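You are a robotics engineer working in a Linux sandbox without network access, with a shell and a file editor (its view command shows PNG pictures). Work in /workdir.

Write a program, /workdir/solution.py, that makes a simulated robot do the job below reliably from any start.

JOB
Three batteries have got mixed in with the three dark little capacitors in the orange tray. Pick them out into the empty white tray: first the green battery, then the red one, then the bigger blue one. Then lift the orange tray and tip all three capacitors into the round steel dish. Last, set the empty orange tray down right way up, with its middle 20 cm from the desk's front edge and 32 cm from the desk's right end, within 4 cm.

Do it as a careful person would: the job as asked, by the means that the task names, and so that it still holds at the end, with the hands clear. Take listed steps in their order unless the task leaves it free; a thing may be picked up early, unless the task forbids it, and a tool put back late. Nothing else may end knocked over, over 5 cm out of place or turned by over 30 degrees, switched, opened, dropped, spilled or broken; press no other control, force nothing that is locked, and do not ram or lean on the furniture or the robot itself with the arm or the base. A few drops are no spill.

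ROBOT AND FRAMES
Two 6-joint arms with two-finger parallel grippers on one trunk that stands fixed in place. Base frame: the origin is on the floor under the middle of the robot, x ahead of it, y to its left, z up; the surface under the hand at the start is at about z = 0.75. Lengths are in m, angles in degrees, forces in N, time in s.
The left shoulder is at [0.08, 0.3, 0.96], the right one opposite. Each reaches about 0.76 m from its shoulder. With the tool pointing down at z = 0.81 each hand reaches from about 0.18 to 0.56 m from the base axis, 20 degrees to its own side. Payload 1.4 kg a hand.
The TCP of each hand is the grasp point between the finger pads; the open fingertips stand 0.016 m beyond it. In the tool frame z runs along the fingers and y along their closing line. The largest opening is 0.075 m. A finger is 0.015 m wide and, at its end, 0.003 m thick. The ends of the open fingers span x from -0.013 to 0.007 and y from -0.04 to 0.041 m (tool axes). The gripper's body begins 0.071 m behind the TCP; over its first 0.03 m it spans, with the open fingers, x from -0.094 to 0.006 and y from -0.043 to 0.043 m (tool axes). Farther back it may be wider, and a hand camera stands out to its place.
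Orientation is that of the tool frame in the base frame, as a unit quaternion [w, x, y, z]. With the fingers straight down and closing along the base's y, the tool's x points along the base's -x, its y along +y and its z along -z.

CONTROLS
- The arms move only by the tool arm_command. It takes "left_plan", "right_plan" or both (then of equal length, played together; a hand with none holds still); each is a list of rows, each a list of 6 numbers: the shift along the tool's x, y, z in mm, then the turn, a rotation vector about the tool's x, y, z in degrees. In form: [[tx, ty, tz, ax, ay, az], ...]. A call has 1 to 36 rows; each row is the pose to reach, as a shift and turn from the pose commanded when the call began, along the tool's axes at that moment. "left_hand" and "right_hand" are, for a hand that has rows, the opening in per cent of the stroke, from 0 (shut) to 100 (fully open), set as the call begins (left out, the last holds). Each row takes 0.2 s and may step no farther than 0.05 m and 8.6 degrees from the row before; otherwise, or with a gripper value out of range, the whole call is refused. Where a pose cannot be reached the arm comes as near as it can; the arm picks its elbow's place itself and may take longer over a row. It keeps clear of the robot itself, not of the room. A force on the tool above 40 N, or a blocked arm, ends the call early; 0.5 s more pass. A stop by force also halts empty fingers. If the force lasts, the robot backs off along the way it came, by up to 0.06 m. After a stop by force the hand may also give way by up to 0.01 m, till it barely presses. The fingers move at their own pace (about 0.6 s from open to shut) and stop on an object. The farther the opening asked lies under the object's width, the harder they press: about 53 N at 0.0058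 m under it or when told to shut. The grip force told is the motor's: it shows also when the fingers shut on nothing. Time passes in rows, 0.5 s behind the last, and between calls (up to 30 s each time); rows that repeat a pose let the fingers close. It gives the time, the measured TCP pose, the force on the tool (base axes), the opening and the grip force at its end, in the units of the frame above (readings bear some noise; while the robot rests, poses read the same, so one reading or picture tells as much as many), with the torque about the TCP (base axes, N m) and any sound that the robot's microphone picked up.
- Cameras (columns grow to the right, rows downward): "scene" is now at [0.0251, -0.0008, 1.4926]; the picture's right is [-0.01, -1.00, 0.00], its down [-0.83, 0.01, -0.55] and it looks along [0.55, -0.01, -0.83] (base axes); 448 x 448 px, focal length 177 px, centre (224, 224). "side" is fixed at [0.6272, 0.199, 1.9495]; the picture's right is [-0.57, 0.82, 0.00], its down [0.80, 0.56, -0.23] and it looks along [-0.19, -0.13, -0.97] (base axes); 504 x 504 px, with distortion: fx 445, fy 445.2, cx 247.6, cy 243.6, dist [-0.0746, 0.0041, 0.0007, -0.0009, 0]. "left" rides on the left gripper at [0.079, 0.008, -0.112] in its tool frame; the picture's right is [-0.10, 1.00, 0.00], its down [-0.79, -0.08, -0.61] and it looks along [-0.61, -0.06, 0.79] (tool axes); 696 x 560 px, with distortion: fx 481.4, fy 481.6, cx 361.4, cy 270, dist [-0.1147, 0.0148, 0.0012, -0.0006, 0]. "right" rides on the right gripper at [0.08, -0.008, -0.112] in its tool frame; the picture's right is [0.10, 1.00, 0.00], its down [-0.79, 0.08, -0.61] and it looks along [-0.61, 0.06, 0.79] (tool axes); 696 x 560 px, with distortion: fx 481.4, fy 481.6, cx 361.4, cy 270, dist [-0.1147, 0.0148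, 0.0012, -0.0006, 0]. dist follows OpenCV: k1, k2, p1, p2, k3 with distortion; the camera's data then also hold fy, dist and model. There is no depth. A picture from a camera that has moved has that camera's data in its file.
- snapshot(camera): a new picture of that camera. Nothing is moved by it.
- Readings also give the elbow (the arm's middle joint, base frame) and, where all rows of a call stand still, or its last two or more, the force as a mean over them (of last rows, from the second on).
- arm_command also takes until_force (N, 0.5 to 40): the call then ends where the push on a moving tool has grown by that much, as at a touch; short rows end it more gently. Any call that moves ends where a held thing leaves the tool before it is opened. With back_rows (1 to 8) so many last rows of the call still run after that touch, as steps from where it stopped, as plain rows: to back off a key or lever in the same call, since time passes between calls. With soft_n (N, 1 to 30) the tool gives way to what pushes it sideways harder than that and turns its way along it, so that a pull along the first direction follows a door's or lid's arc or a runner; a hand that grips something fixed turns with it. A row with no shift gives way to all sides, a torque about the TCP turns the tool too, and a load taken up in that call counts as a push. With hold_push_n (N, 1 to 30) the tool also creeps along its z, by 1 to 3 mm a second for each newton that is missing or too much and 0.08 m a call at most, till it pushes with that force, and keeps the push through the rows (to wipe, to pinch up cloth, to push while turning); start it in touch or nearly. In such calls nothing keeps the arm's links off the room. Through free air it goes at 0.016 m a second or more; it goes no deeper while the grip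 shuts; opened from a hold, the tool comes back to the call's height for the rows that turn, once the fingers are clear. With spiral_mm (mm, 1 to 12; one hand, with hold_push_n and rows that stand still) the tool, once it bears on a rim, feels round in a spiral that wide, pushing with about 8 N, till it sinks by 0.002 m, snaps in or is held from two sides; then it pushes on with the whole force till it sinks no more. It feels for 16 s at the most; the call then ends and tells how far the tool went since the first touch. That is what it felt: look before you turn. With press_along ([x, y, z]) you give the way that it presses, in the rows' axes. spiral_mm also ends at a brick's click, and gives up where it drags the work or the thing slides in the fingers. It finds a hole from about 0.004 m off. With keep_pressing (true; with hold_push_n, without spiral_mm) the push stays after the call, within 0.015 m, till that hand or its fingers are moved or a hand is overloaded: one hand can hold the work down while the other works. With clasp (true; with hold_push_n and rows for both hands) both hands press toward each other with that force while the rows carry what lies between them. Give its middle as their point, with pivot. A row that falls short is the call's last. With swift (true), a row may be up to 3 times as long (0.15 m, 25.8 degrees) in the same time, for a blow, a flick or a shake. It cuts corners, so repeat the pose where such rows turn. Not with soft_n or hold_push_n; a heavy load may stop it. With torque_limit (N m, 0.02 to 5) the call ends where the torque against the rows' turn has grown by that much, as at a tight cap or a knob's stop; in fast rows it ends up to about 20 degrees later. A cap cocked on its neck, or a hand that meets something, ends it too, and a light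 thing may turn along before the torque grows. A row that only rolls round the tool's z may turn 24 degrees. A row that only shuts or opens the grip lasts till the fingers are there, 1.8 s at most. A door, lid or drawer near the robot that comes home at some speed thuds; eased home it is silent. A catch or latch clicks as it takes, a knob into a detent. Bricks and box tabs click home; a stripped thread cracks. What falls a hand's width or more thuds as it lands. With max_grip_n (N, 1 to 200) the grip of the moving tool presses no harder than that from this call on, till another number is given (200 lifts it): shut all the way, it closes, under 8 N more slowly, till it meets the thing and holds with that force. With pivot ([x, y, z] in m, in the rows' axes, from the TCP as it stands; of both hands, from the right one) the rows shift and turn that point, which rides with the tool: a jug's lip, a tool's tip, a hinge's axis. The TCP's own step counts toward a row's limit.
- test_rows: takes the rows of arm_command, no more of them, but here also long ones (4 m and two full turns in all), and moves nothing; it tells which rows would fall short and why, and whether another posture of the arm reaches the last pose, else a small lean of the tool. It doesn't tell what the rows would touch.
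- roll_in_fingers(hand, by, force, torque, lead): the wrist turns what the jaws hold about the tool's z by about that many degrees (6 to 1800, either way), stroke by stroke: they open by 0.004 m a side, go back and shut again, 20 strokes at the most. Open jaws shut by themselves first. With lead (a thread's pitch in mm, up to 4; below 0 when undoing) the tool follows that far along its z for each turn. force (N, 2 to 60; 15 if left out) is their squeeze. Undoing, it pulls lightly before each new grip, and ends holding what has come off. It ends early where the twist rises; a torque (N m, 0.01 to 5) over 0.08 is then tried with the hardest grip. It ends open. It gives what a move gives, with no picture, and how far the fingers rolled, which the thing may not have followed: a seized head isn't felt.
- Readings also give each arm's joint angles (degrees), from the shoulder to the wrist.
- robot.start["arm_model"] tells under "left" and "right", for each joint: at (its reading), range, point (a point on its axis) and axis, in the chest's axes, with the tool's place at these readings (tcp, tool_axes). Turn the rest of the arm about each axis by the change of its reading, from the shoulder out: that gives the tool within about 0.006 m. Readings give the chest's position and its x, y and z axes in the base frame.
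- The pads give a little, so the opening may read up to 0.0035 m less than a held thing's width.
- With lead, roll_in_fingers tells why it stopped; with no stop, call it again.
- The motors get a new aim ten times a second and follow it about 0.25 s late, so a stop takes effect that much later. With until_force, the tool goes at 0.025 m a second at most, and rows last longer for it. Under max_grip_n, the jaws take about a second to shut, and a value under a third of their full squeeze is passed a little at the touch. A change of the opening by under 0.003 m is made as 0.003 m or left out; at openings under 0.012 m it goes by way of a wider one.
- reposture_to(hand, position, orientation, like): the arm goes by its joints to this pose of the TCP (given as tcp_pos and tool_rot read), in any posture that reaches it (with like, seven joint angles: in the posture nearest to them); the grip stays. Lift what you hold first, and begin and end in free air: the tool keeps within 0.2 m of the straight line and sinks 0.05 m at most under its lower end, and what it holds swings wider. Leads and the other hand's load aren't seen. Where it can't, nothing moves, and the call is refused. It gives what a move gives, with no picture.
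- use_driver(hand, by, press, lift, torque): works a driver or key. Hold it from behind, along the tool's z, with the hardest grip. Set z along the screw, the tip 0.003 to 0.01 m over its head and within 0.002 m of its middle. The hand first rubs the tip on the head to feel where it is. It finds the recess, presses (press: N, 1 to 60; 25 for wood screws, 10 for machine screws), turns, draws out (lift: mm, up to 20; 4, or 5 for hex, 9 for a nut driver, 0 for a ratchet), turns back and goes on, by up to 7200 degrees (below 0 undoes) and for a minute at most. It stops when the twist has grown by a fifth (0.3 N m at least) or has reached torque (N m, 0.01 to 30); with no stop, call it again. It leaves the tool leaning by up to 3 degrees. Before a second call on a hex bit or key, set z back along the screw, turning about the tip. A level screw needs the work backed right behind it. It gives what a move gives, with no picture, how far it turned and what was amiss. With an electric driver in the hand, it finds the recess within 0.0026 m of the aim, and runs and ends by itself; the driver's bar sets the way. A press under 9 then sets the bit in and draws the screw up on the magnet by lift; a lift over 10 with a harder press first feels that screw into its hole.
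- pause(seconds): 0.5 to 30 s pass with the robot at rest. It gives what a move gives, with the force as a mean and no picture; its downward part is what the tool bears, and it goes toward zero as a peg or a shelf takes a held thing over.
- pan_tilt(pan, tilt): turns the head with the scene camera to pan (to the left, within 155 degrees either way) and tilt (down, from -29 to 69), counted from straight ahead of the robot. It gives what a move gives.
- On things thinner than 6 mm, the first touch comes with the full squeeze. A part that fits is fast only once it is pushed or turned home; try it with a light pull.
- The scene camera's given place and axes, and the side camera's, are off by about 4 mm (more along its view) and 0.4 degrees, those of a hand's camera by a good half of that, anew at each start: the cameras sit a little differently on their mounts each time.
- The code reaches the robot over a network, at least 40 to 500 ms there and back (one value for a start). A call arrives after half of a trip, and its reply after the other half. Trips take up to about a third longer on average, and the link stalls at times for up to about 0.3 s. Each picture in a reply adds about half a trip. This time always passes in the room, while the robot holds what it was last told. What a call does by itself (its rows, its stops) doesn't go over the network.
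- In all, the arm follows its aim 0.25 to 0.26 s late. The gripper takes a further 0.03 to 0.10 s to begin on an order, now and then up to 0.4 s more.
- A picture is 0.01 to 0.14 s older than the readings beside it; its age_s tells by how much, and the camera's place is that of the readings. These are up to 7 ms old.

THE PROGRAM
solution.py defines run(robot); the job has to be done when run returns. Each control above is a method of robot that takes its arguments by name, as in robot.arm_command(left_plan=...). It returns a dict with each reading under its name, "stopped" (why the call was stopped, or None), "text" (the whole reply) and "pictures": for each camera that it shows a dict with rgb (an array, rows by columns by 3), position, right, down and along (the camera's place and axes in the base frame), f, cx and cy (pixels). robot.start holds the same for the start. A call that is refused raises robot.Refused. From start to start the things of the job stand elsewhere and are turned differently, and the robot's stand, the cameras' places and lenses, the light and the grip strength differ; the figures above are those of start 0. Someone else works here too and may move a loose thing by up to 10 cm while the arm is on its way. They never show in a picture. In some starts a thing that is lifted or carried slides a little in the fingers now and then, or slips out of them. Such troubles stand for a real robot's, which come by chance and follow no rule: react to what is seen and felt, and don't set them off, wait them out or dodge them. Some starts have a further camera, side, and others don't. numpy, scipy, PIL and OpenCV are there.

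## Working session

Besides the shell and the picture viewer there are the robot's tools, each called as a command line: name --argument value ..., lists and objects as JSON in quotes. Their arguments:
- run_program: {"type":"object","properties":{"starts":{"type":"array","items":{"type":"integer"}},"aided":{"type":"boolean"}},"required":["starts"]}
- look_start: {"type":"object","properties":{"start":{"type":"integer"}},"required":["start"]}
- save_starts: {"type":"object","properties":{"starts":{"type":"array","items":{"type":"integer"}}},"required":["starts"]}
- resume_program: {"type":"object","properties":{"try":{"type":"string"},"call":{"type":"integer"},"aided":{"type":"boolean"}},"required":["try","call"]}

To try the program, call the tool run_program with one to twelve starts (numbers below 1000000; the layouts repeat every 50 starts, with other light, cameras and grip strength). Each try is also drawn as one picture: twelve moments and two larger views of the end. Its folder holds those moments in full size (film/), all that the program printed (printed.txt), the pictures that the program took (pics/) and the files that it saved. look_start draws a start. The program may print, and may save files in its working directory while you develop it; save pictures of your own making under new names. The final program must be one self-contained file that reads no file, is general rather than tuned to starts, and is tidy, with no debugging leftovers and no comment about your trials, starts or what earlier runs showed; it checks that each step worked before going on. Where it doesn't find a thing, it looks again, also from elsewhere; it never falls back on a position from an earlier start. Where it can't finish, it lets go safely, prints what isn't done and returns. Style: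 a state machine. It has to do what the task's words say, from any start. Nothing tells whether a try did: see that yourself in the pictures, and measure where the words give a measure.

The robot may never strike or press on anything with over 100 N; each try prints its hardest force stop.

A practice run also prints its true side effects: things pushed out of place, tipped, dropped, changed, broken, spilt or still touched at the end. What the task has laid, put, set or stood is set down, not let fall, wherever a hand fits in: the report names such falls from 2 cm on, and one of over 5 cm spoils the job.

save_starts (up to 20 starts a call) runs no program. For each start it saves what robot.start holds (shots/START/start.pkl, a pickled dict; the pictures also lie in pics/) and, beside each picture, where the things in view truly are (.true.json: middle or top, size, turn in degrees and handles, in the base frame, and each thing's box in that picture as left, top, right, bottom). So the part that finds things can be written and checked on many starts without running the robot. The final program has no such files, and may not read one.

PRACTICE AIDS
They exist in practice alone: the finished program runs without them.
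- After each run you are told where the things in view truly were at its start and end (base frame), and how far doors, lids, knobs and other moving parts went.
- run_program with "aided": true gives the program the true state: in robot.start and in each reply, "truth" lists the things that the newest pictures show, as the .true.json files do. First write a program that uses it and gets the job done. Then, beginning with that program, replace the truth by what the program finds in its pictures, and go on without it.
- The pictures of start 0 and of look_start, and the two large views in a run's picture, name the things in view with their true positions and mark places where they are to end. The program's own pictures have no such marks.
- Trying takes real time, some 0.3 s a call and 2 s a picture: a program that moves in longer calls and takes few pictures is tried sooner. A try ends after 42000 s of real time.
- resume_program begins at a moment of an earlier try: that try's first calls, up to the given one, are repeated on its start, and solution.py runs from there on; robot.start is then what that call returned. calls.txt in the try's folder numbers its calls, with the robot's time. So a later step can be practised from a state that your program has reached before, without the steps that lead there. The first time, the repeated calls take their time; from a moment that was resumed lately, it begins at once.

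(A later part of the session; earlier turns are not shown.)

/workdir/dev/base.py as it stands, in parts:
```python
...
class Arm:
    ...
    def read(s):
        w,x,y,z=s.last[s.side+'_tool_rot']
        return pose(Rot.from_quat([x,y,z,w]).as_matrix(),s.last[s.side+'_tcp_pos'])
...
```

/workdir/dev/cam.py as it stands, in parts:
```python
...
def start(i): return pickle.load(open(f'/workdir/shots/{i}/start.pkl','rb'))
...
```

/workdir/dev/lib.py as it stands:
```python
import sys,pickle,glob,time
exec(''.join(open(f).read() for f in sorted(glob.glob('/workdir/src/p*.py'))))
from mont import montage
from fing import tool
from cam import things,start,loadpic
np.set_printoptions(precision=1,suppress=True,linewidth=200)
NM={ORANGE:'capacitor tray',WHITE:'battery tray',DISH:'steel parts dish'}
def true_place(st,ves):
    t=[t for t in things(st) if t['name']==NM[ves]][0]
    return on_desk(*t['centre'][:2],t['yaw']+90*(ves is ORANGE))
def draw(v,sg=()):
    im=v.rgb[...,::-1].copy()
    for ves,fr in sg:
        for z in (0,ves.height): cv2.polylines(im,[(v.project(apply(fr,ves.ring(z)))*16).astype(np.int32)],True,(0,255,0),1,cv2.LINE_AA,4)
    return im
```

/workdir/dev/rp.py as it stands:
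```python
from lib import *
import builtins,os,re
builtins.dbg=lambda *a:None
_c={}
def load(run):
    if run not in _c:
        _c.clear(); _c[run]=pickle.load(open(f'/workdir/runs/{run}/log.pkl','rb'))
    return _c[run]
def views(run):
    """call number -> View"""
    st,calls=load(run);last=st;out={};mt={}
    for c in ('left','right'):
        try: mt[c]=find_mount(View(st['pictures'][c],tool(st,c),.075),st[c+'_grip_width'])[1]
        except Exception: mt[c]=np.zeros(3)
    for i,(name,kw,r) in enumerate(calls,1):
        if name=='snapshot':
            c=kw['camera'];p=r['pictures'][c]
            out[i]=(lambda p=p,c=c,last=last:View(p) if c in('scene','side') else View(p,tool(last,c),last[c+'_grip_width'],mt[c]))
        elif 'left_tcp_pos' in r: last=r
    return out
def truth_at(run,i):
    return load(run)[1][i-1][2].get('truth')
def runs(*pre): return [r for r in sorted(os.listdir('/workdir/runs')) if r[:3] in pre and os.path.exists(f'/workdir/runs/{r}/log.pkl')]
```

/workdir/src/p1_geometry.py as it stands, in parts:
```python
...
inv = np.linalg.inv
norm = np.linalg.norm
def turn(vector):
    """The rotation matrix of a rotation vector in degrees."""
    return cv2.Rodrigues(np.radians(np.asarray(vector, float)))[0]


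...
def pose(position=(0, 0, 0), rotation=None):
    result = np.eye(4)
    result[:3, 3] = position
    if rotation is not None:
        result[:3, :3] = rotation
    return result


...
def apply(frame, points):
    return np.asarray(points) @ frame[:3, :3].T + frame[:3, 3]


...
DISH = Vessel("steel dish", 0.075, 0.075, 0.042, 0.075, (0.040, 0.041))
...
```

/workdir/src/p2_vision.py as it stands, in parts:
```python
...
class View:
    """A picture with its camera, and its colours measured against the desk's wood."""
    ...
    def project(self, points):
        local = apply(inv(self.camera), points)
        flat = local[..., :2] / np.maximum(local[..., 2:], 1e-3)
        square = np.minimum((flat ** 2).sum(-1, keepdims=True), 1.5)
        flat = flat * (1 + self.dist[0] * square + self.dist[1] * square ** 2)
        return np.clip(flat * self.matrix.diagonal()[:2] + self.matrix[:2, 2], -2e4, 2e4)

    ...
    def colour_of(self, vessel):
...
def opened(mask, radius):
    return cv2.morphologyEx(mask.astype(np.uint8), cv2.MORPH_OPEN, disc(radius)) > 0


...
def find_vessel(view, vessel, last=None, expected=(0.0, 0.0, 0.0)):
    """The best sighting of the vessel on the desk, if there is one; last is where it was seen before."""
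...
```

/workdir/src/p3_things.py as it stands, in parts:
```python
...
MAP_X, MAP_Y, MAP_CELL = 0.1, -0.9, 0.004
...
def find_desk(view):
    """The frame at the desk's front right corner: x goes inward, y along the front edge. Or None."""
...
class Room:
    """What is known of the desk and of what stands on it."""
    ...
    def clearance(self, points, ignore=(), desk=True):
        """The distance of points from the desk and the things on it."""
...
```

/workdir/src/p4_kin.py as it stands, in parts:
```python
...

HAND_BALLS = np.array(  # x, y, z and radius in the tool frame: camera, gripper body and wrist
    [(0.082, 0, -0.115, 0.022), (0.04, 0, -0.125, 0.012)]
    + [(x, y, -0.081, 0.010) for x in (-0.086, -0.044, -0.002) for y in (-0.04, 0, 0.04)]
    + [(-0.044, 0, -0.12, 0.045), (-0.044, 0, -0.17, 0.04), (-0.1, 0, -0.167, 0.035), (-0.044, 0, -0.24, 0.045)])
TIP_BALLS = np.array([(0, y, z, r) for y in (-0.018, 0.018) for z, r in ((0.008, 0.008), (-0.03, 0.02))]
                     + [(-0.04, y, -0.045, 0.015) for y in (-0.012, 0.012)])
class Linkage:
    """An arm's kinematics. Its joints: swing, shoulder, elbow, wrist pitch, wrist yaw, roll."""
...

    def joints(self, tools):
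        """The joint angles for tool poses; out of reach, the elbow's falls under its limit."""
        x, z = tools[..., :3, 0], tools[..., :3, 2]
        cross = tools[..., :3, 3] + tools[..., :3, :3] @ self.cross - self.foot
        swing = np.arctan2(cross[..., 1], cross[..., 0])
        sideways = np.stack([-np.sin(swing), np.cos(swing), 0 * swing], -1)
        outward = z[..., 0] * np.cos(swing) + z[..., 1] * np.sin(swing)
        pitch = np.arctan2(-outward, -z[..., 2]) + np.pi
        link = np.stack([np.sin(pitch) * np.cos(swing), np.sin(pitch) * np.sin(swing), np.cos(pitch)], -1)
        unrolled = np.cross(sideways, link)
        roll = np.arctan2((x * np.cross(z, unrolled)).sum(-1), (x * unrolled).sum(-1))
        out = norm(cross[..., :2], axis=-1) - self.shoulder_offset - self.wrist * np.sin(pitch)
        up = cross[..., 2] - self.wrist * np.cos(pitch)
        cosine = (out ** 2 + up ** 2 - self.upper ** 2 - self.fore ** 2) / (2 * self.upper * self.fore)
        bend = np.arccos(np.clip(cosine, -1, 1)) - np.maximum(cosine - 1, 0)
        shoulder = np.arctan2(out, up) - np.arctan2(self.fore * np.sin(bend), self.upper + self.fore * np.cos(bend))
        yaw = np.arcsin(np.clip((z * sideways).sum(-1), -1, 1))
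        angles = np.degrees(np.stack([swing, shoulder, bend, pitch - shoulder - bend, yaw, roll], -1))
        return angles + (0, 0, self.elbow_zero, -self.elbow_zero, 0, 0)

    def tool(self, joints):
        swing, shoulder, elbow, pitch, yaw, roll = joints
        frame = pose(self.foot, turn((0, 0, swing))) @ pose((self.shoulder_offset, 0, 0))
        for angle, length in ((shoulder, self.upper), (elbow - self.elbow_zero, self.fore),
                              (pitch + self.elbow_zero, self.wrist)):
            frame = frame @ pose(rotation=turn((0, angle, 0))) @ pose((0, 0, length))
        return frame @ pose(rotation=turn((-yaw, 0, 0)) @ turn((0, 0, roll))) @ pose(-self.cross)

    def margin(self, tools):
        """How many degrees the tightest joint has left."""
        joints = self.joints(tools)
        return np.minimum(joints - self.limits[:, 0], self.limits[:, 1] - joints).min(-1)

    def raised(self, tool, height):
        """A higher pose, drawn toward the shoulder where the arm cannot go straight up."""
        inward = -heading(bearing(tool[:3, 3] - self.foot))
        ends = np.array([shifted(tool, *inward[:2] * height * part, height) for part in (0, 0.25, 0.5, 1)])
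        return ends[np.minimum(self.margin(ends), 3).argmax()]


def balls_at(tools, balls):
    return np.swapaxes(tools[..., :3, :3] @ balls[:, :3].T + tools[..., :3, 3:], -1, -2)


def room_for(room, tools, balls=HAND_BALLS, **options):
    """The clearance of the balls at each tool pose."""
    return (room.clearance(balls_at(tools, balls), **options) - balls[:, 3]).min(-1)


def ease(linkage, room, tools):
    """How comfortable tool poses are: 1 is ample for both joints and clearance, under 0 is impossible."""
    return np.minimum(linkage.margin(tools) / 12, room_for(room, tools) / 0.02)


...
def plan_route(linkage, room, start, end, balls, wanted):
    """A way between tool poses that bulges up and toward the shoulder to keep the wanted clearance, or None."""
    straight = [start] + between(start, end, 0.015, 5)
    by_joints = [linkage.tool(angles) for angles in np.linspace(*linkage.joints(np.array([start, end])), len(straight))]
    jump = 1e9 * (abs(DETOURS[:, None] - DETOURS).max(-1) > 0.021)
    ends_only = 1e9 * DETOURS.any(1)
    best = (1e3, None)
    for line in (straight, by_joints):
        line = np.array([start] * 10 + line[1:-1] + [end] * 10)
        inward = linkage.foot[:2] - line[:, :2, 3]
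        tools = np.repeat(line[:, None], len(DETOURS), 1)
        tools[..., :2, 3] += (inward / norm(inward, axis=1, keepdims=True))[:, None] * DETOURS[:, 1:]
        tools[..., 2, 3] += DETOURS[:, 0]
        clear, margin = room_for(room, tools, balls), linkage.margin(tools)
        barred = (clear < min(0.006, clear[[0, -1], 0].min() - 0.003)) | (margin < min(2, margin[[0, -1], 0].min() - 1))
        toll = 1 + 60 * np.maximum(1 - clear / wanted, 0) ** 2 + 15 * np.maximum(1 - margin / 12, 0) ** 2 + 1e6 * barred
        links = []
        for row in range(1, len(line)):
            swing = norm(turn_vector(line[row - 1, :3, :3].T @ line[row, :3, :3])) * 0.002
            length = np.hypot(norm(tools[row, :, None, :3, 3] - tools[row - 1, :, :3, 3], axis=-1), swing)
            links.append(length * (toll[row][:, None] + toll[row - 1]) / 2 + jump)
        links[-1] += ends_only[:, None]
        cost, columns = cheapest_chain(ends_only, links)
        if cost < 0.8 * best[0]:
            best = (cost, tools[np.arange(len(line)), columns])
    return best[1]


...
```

View /tmp/a.png

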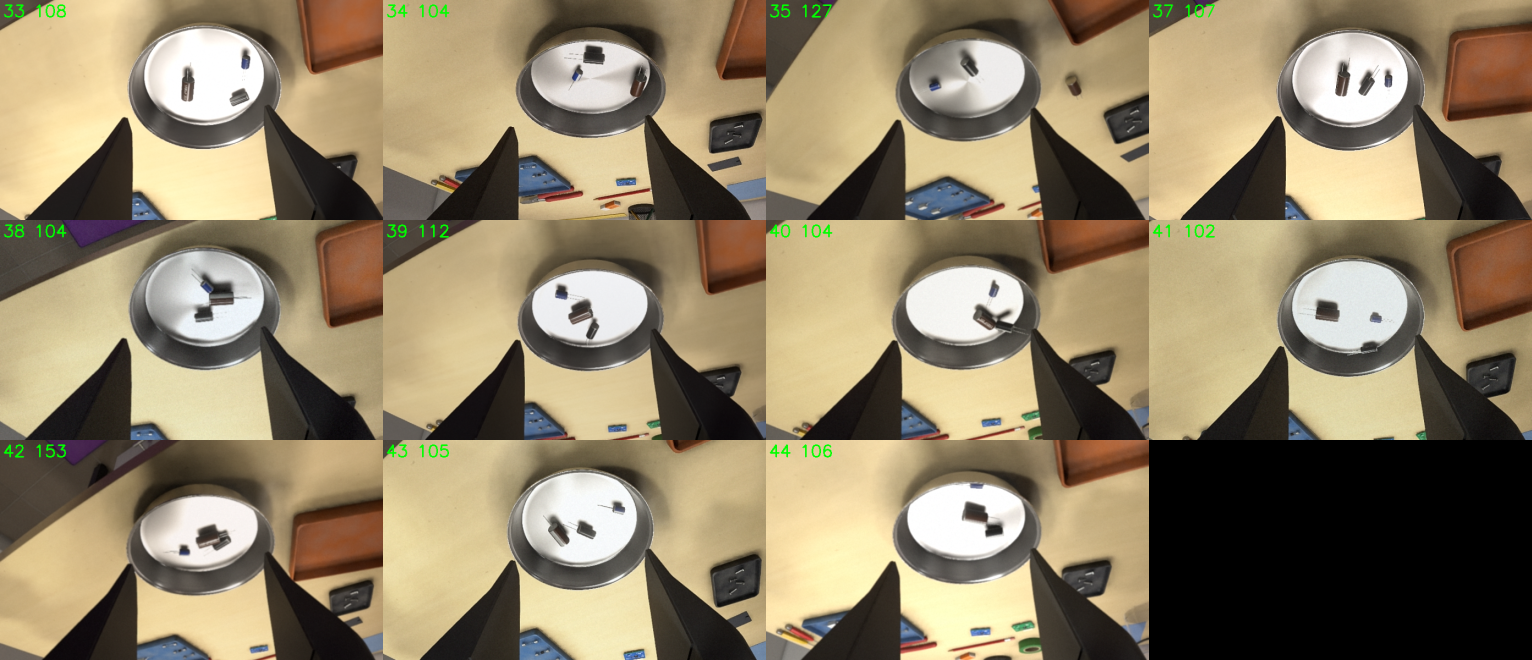

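```bash
cd /workdir/dev && awk '/SEARCH/{f=1} f' ../runs/016_start41/dbg.txt | head -24 | grep -v snap| cut -c1-175; echo; awk '/held thing left/{f=1} f' ../runs/016_start35/dbg.txt | grep -E "^[A-Z]|parts|room|pinch" | grep -v -E "RECOVER|SURVEY" | sed 's/TRUE.*//; s/room.*specks/specks/' | cut -c1-120 | tr '\n' ';'; python3 - <<'EOF'
from rp import *
vs=views('016_start36'); ims=[]
for k in (88,91):
    v=vs[k](); ims.append(cv2.resize(v.rgb[130:260,170:330],None,fx=3,fy=3,interpolation=cv2.INTER_CUBIC))
    m=opened(v.colour_of(DISH),1); ims.append(cv2.resize((np.dstack([m]*3)*255).astype(np.uint8)[130:260,170:330],None,fx=3,fy=3,interpolation=0))
    print(k,find_vessel(v,DISH))
import glob
f=sorted(glob.glob('../runs/016_start41/film/*'));print(f)
cv2.imwrite('/tmp/a.png',np.hstack(ims[:3])[...,::-1])
EOF
```

```text
SEARCH
  #101 l n19 t182.2 aim[406.2  21.5 909.3] lag[-0.8  1.6  1.5] [-0.3  0.3  0.3] w74.5 F[-3.9  2.1 -0.6] m22 
   sight steel dish [472.4   0.8] yaw 71.3 s0.99 d1.4 e[-0.9  0.4  1.2] TRUE [472.   3. 771.] 10.0 0
   parts s[531.4 -71.8]6 TRUE [468. 495. 759.]0 [470. 463. 759.]0 [464. 429. 761.]0
SURVEY
  #103 l n13 t186.7 aim[220.  460.  941.2] lag[-0.9  0.5  1.8] [ 0.1 -0.1  0.2] w74.5 F[-3.2 -2.6 -1.3] m21 
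room [ 500.7 -181.3] [array([473.5, 465.2]), array([472.4,   0.8]), array([495. , 193.8])] specks []
LOCATE spilt capacitor
  #105 l n20 t193.0 aim[464.3 -48.5 863.7] lag[1.7 0.1 6.9] [-0.7 -0.2  0.4] w74.5 F[-5.5  5.9 -0.4] m16 
   parts b[ 627.9 -365.3]115 TRUE [468. 495. 759.]0 [470. 463. 759.]0 [464. 429. 761.]0
  #107 l n10 t196.7 aim[424.4 202.3 863.7] lag[ 0.1  1.3 -3.1] [0.4 1.  0.4] w74.5 F[ 3.9 -1.6 -0.1] m56 
   sight orange tray [499.  196.3] yaw 179.5 s0.99 d1.4 e[-0.8  0.7  0.5] TRUE [495. 196. 760.] -90.0 0
   parts TRUE [468. 495. 759.]0 [470. 463. 759.]0 [464. 429. 761.]0
  #109 l n10 t200.4 aim[403.7 451.7 862.9] lag[-1.   0.2  4.5] [ 0.3 -0.1  0.2] w74.5 F[-4.7 -4.3 -1.4] m56 
   sight white tray [475.8 467.1] yaw 100.2 s0.99 d2.3 e[-0.5  0.   0.2] TRUE [473. 463. 758.] -80.0 0
   parts r[473.1 466.1]0 b[477.2 433.3]-2 g[471.7 498.5]0 TRUE [468. 495. 759.]0 [470. 463. 759.]0 [464. 429. 761.]0
  #111 l n14 t205.0 aim[473.3 267.  921.7] lag[0.6 1.8 3.9] [ 0.  -0.5  0.5] w74.5 F[-5.6  1.4 -1. ] m20 
   parts b[ 641.9 -383.3]-1 TRUE [468. 495. 759.]0 [470. 463. 759.]0 [464. 429. 761.]0

TROUBLE Trouble('the left arm was stopped: stopped in row 9 (left hand): the held thing left the tool; the commanded pos;specks [[642.9   2.3 750. ]];TAKE TRAY;POUR;SET DOWN;CHECK TRAY;SEARCH;   parts s[ 395.3 -119.2]0 ;specks [[642.9   2.3 750. ]];   parts s[ 650.1 -188. ]58 ;LOCATE spilt capacitor;   parts ;   parts g[546.6 371. ]21 r[544.4 340.6]10 b[549.7 295.3]21 ;   parts ;TROUBLE Trouble('the right arm cannot get there') ;specks [[643.6   2.7 750. ]];LOCATE spilt capacitor;   parts ;   parts g[548.2 373. ]20 r[546.2 341.4]8 b[550.8 296.2]20 ;   parts ;TROUBLE Trouble('the right arm cannot get there') ;specks [[643.6   2.7 750. ]];LOCATE spilt capacitor;   parts s[642.2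 -27. ]92 ;PICK spilt capacitor;TROUBLE Trouble('the right arm cannot get there') ;specks [[643.6   2.7 750. ]];LOCATE spilt capacitor;   parts s[ 659.6 -172. ]58 ;PICK spilt capacitor;TROUBLE Trouble('the left arm cannot get there') ;specks [[642.9   2.2 750. ]];LOCATE spilt capacitor;   parts s[642.3 -41.5]118 ;PICK spilt capacitor;TROUBLE Trouble('the right arm cannot get there') ;specks [[643.6   2.7 750. ]];LOCATE spilt capacitor;   parts s[576.5  29.2]89 ;TAKE TRAY;SET DOWN;CHECK TRAY;specks [[643.6   2.7 750. ]];88 None
91 Sighting(level=array([[ 0.9, -0.5,  0. ,  0.4],
       [ 0.5,  0.9,  0. , -0.1],
       [ 0. ,  0. ,  1. ,  0.8],
       [ 0. ,  0. ,  0. ,  1. ]]), drift=array([[ 1., -0., -0.,  0.],
       [-0.,  1., -0.,  0.],
       [ 0.,  0.,  1.,  0.],
       [ 0.,  0.,  0.,  1.]]), errors=array([ 0., -0.,  0.]), score=np.float64(0.7407407407407407), doubt=np.float64(0.0019282517214402252))
['../runs/016_start41/film/00_0s.png', '../runs/016_start41/film/01_11s.png', '../runs/016_start41/film/02_37s.png', '../runs/016_start41/film/03_55s.png', '../runs/016_start41/film/04_72s.png', '../runs/016_start41/film/05_89s.png', '../runs/016_start41/film/06_113s.png', '../runs/016_start41/film/07_135s.png', '../runs/016_start41/film/08_153s.png', '../runs/016_start41/film/09_175s.png', '../runs/016_start41/film/10_212s.png', '../runs/016_start41/film/11_239s.png']
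```

```bash
cd /workdir/dev && awk '/#111 /{f=1} f' ../runs/016_start41/dbg.txt | head -16 | grep -v -E "snap|parts"| cut -c1-175; python3 - <<'EOF'
from rp import *
a=cv2.imread('/tmp/a.png')
b=[cv2.imread(f'../runs/016_start41/film/{n}.png') for n in ('10_212s','11_239s')]
b=[cv2.resize(x[50:330,20:300],(560,560),interpolation=cv2.INTER_CUBIC) for x in b]
b=np.hstack(b); b=np.pad(b,((0,0),(0,a.shape[1]-b.shape[1]),(0,0)))
cv2.imwrite('/tmp/a.png',np.vstack([a,b]))
st,calls=load('016_start41')
for t in calls[-1][2].get('truth') or []: pass
for n,kw,r in calls:
    for t in r.get('truth') or []:
        if t['name']=='computer tower': T=t
print(T); print(calls[-1][2]['left_elbow'], calls[-1][2]['left_joint angles'])
EOF
```

```text
  #111 l n14 t205.0 aim[473.3 267.  921.7] lag[0.6 1.8 3.9] [ 0.  -0.5  0.5] w74.5 F[-5.6  1.4 -1. ] m20 
  #113 l n27 t212.1 aim[500.9 175.1 938.7] lag[1.2 3.2 2.8] [ 0.3 -0.4 -0.1] w74.5 F[-8.   0.5 -2.6] m14 
  #115 l n29 t219.5 aim[473.9 488.2 938.7] lag[ 27.5 -63.7   1.4] [-0.3 -0.8 -8.2] w74.5 F[  3.1 -17.7  -0.6] m14 
TROUBLE Trouble('the left arm fell short') 
RECOVER
  #116 l n4 t221.1 aim[473.9 488.2 938.7] lag[ 27.6 -63.7   1.4] [-0.2 -0.9 -8.2] w74.5 F[  3.7 -18.    1.5] m14 
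TROUBLE Trouble('the left arm fell short') 
RECOVER
  #117 l n4 t222.7 aim[473.9 488.2 938.7] lag[ 27.6 -63.7   1.4] [-0.2 -0.9 -8.2] w74.5 F[  3.9 -18.6   0.1] m14 
TROUBLE Trouble('the left arm fell short') 
RECOVER
  #118 l n4 t224.3 aim[473.9 488.2 938.7] lag[ 27.5 -63.7   1.4] [-0.2 -0.9 -8.2] w74.5 F[  3.6 -18.3   0.3] m14 
{'name': 'computer tower', 'centre': [0.751, 0.517, 0.935], 'size': [0.27, 0.352, 0.37], 'yaw': -90.0, 'tilt': 0, 'foot_top_z': [0.75, 1.12]}
[0.242, 0.3221, 1.168] [-7.0, 38.1, 0.0, 65.1, 74.3, 99.4, -100.3]
```

View /tmp/a.png

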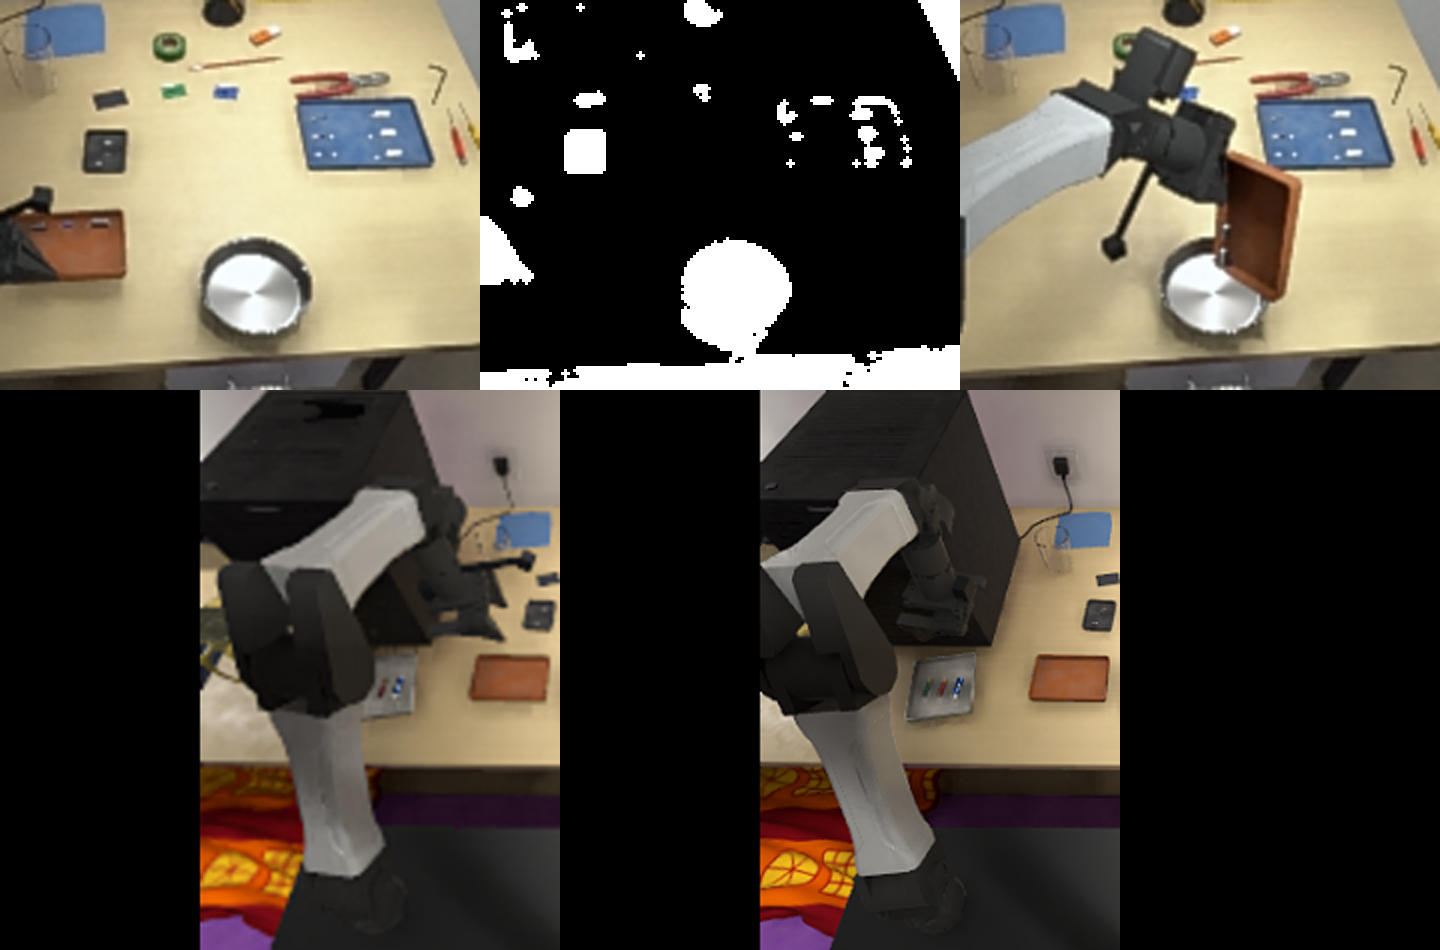

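```bash
cd /workdir/dev && cat > t_tall.py <<'EOF'
from rp import *
rows=[]
for run in runs(*sys.argv[1:]):
    st,calls=load(run); vs=views(run); v=vs[min(vs)](); desk=find_desk(v); room=Room(v,desk)
    o=np.array([t for t in st['truth'] if t['name']=='capacitor tray'][0]['centre'])
    c=o[:2]+(.281,.317)   # tower centre
    front=np.array([(c[0]-.176,y) for y in np.linspace(c[1]-.135,c[1]+.135,5)]+[(c[0]-.176+d,c[1]-.135) for d in (.03,.08)])
    cells=((front-(MAP_X,MAP_Y))/MAP_CELL).T
    print(run,ndimage.map_coordinates(room.to_tall,cells,order=0,mode='nearest')*1e3)
    if run=='016_start41':
        r=calls[-1][2]; T=tool(r,'left'); B=balls_at(T,HAND_BALLS); print(np.c_[B*1e3,HAND_BALLS[:,3]*1e3,(room.clearance(B)-HAND_BALLS[:,3])*1e3][[0,1,-4,-3,-2,-1]])
EOF
python3 t_tall.py 016 013
```

```text
013_start23 [39.6  0.   0.   0.  16.  23.3 16. ]
013_start24 [17.   0.   0.   0.  11.3  0.   0. ]
013_start25 [25.6 11.3  8.9  0.  11.3  5.7  0. ]
013_start26 [25.6  4.   0.   4.   8.   8.   4. ]
013_start27 [25.6  0.   0.   0.   0.   8.9  4. ]
013_start28 [22.6  0.   0.   0.   4.   8.   8. ]
013_start29 [43.3 30.5 14.4 16.5 26.8 20.   4. ]
013_start30 [14.4  0.   0.   0.   5.7  0.   4. ]
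013_start31 [36.9 16.  12.  11.3 16.5 14.4  4. ]
013_start32 [39.6  8.   4.   0.   8.  23.3 20. ]
016_start33 [31.2  0.   0.   0.   5.7 14.4  8.9]
016_start34 [36.9 12.   5.7  0.   5.7 17.9  8. ]
016_start35 [22.6  8.   4.   4.  11.3  5.7  0. ]
016_start36 [36.9  8.9  0.   8.  11.3 14.4  4. ]
016_start37 [28.3 11.3  4.   4.  11.3  8.9  0. ]
016_start38 [28.3  4.   0.   0.   0.  12.6  8. ]
016_start39 [17.9  0.   0.   0.   0.   8.   8. ]
016_start40 [28.3  0.   0.   0.   0.  14.4 12. ]
016_start41 [31.2  8.   0.   0.   0.  12.6  4. ]
[[ 502.9  486.1 1067.3   22.    48.9]
 [ 500.5  443.1 1070.1   12.    72. ]
 [ 496.3  361.2 1051.1   45.    65.9]
 [ 495.1  352.9 1100.4   40.    74.6]
 [ 492.3  298.2 1088.    35.   114.9]
 [ 493.5  341.2 1169.4   45.    79.3]]
016_start42 [25.6  0.   0.   0.   0.   8.9  8. ]
016_start43 [22.6  0.   0.   0.   0.   8.9  8. ]
016_start44 [31.2  0.   0.   0.   0.  14.4 12. ]
```

```bash
cd /workdir/dev && cat > t_balls.py <<'EOF'
from rp import *
def overlay(p,T,size=60,z=5):
    v=View(p); c=v.project(apply(T,(0,0,-.11))).astype(int)
    im=np.pad(p['rgb'],((size,size),(size,size),(0,0)))[c[1]:c[1]+2*size,c[0]:c[0]+2*size]
    im=cv2.resize((255*(im/255.)**.55).astype(np.uint8),None,fx=z,fy=z,interpolation=cv2.INTER_CUBIC)[...,::-1].copy()
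    for b in np.vstack([HAND_BALLS,TIP_BALLS]):
        w=apply(T,b[:3]); u=(v.project(w)-c+size+.5)*z; r=b[3]*v.focal/apply(inv(v.camera),w)[2]*z
        cv2.circle(im,tuple(u.astype(int)),int(r),(0,255,0),1,cv2.LINE_AA)
    return im
ims=[]
s=start(0)
ims.append(overlay(s['pictures']['side'],tool(s,'left'),80,3))
ims.append(overlay(s['pictures']['side'],tool(s,'right'),80,3))
ims.append(overlay(s['pictures']['scene'],tool(s,'right'),60,4))
st,calls=load('016_start36')
ims.append(overlay(calls[90][2]['pictures']['scene'],tool(calls[89][2],'left'),60,4))
ims.append(overlay(calls[87][2]['pictures']['scene'],tool(calls[85][2],'left'),60,4))
ims.append(overlay(s['pictures']['scene'],tool(s,'left'),60,4))
cv2.imwrite('/tmp/a.png',np.vstack([np.hstack(ims[:3]),np.hstack(ims[3:])]))
EOF
python3 t_balls.py
```

```text
(no output)
```

View /tmp/a.png

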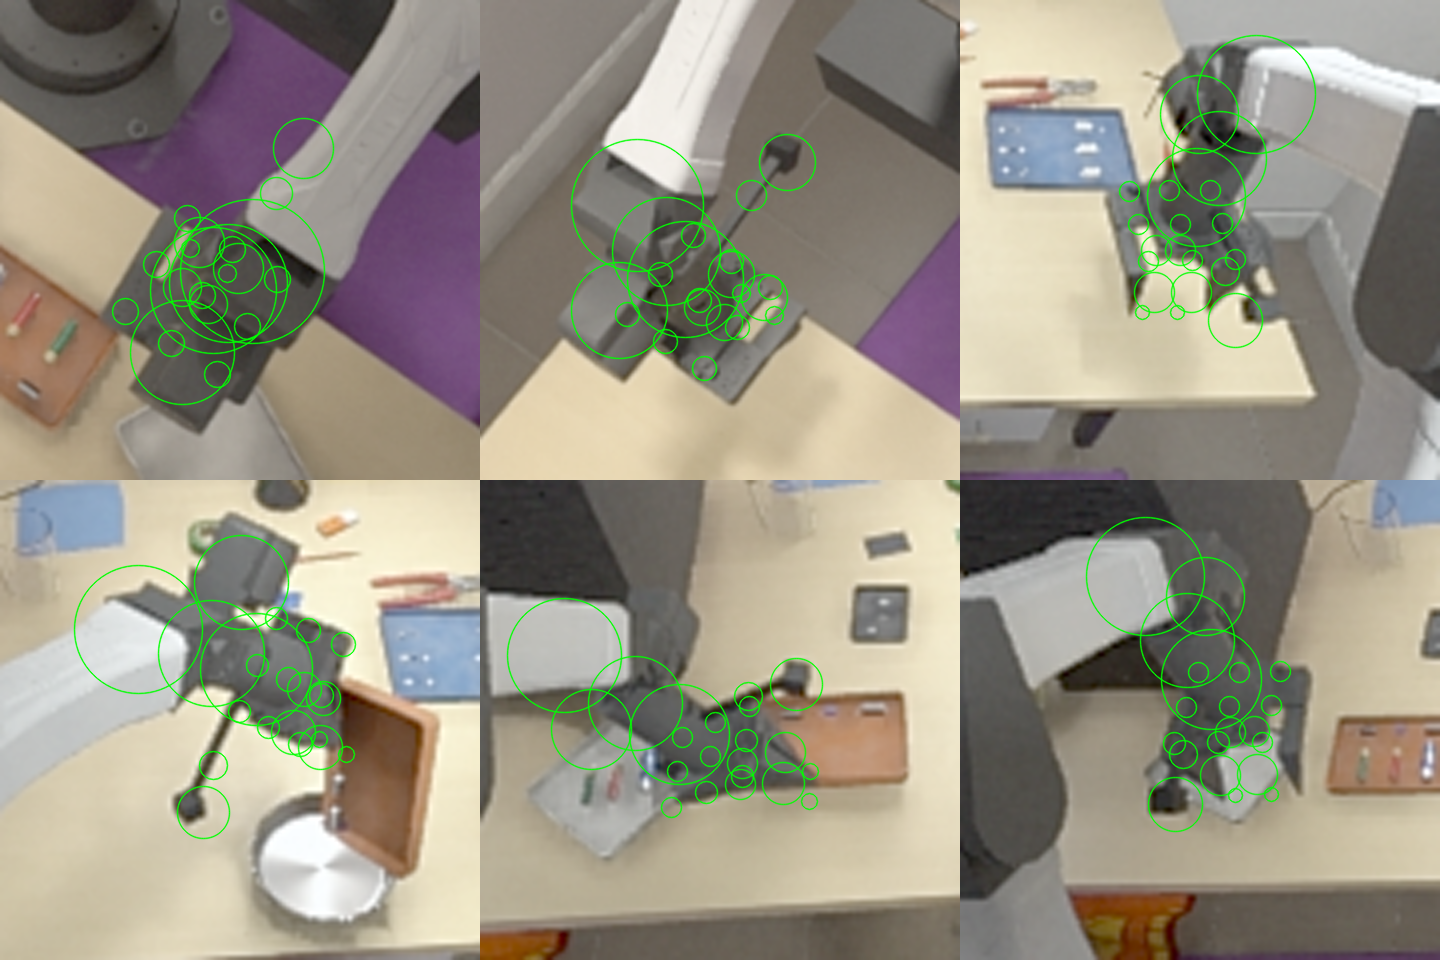

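```bash
cd /workdir && python3 - <<'EOF'
def sub(p,a,b):
    s=open(p).read(); assert s.count(a)==1,(p,a,s.count(a)); open(p,'w').write(s.replace(a,b))
p='src/p4_kin.py'
sub(p,'''HAND_BALLS = np.array(  # x, y, z and radius in the tool frame: camera, gripper body and wrist
''','''HAND_BALLS = np.array(  # x, y, z and radius in the tool frame: the camera and the gripper's body
''')
sub(p,'''    + [(-0.044, 0, -0.12, 0.045), (-0.044, 0, -0.17, 0.04), (-0.1, 0, -0.167, 0.035), (-0.044, 0, -0.24, 0.045)])
''','''    + [(-0.044, 0, -0.12, 0.045), (-0.044, 0, -0.17, 0.04)])
WRIST_BALLS = np.array([(-0.06, 0, 0, 0.038), (0, 0, -0.07, 0.045)])  # the motors, in the frame of the wrist link
''')
s=open(p).read()
old=s[s.index('    def joints(self, tools):'):s.index('    def tool(self, joints):')]
new='''    def wrist_link(self, tools):
        """The swing and the pitch (radians) of the wrist link for tool poses, and its frames where the axes cross."""
        cross, z = tools[..., :3, 3] + tools[..., :3, :3] @ self.cross, tools[..., :3, 2]
        swing = np.arctan2(cross[..., 1] - self.foot[1], cross[..., 0] - self.foot[0])
        pitch = np.arctan2(-z[..., 0] * np.cos(swing) - z[..., 1] * np.sin(swing), -z[..., 2]) + np.pi
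        sideways = np.stack([-np.sin(swing), np.cos(swing), 0 * swing], -1)
        along = np.stack([np.sin(pitch) * np.cos(swing), np.sin(pitch) * np.sin(swing), np.cos(pitch)], -1)
        return swing, pitch, np.stack([np.cross(sideways, along), sideways, along, cross], -1)

    def joints(self, tools):
        """The joint angles for tool poses; out of reach, the elbow's falls under its limit."""
        swing, pitch, links = self.wrist_link(tools)
        unrolled, sideways, cross = links[..., 0], links[..., 1], links[..., 3] - self.foot
        x, z = tools[..., :3, 0], tools[..., :3, 2]
        roll = np.arctan2((x * np.cross(z, unrolled)).sum(-1), (x * unrolled).sum(-1))
        out = norm(cross[..., :2], axis=-1) - self.shoulder_offset - self.wrist * np.sin(pitch)
        up = cross[..., 2] - self.wrist * np.cos(pitch)
        cosine = (out ** 2 + up ** 2 - self.upper ** 2 - self.fore ** 2) / (2 * self.upper * self.fore)
        bend = np.arccos(np.clip(cosine, -1, 1)) - np.maximum(cosine - 1, 0)
        shoulder = np.arctan2(out, up) - np.arctan2(self.fore * np.sin(bend), self.upper + self.fore * np.cos(bend))
        yaw = np.arcsin(np.clip((z * sideways).sum(-1), -1, 1))
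        angles = np.degrees(np.stack([swing, shoulder, bend, pitch - shoulder - bend, yaw, roll], -1))
        return angles + (0, 0, self.elbow_zero, -self.elbow_zero, 0, 0)

'''
open(p,'w').write(s.replace(old,new))
sub(p,'''    def raised(self, tool, height):
''','''    def clearance(self, room, tools, balls=HAND_BALLS):
        """The room that is left round the wrist and round balls that ride with the tool."""
        return np.minimum(room_for(room, tools, balls), room_for(room, self.wrist_link(tools)[2], WRIST_BALLS))

    def raised(self, tool, height):
''')
sub(p,'''def room_for(room, tools, balls=HAND_BALLS, **options):
    """The clearance of the balls at each tool pose."""
    return (room.clearance(balls_at(tools, balls), **options) - balls[:, 3]).min(-1)
''','''def room_for(room, frames, balls, **options):
    """The clearance of the balls in each of the frames."""
    return (room.clearance(balls_at(frames, balls), **options) - balls[:, 3]).min(-1)
''')
sub(p,'''def balls_at(tools, balls):
    return np.swapaxes(tools[..., :3, :3] @ balls[:, :3].T + tools[..., :3, 3:], -1, -2)
''','''def balls_at(frames, balls):
    return np.swapaxes(frames[..., :3, :3] @ balls[:, :3].T + frames[..., :3, 3:], -1, -2)
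''')
sub(p,'room_for(room, tools) / 0.02)','linkage.clearance(room, tools) / 0.02)')
sub(p,'clear, margin = room_for(room, tools, balls), linkage.margin(tools)','clear, margin = linkage.clearance(room, tools, balls), linkage.margin(tools)')
EOF
cat > dev/t_tower.py <<'EOF'
from rp import *
def path(run,side='left'):
    st,calls=load(run); aim=tool(st,side); out=[]
    for i,(n,kw,r) in enumerate(calls,1):
        if n=='arm_command' and side+'_plan' in kw:
            P=[aim@pose(np.array(x[:3])/1e3,turn(x[3:])) for x in kw[side+'_plan']]
            out+=[(i,p) for p in P]; aim=tool(r,side) if r['stopped'] else P[-1]
    return out
if __name__=='__main__':
  for run in runs(*sys.argv[1:]):
    st,calls=load(run); L=Linkage(st,'left'); P=path(run); T=np.array([p for _,p in P])
    o=np.array([t for t in st['truth'] if t['name']=='capacitor tray'][0]['centre']); c=np.r_[o[:2]+(.281,.317),.935]
    B=np.concatenate([balls_at(T,HAND_BALLS),balls_at(L.wrist_link(T)[2],WRIST_BALLS)],1); R=np.r_[HAND_BALLS[:,3],WRIST_BALLS[:,3]]
    d=norm(np.maximum(abs(B-c)-(.176,.135,.185),0),axis=-1)-R
    k,b=np.unravel_index(d.argmin(),d.shape); z=(B[...,2]-R)[:,-2].min()
    print(run[4:],'%.0f'%(d.min()*1e3),'#%d b%d'%(P[k][0],b),'motor z %.0f'%((z-.75)*1e3),end=' | ')
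EOF
cd dev && python3 t_tower.py 012 013 016
```

```text
start13 30 #73 b13 motor z 94 | start14 38 #113 b13 motor z 88 | start15 45 #68 b13 motor z 89 | start16 50 #20 b13 motor z 87 | start17 30 #42 b13 motor z 83 | start18 38 #60 b13 motor z 86 | start19 55 #42 b13 motor z 88 | start20 44 #22 b13 motor z 90 | start21 52 #19 b13 motor z 87 | start22 43 #62 b13 motor z 83 | start23 48 #19 b13 motor z 90 | start24 53 #43 b13 motor z 92 | start25 27 #62 b13 motor z 86 | start26 56 #65 b13 motor z 88 | start27 43 #61 b13 motor z 103 | start28 34 #63 b13 motor z 84 | start29 25 #18 b13 motor z 88 | start30 47 #69 b13 motor z 97 | start31 33 #19 b13 motor z 90 | start32 53 #19 b13 motor z 91 | start33 -11 #129 b13 motor z 87 | start34 -7 #97 b13 motor z 73 | start35 48 #60 b13 motor z 90 | start36 43 #63 b13 motor z 102 | start37 23 #68 b13 motor z 87 | start38 20 #42 b13 motor z 87 | start39 44 #69 b13 motor z 94 | start40 31 #43 b13 motor z 90 | start41 -13 #115 b13 motor z 87 | start42 26 #149 b13 motor z 82 | start43 8 #168 b13 motor z 90 | start44 44 #24 b13 motor z 89 | 
```

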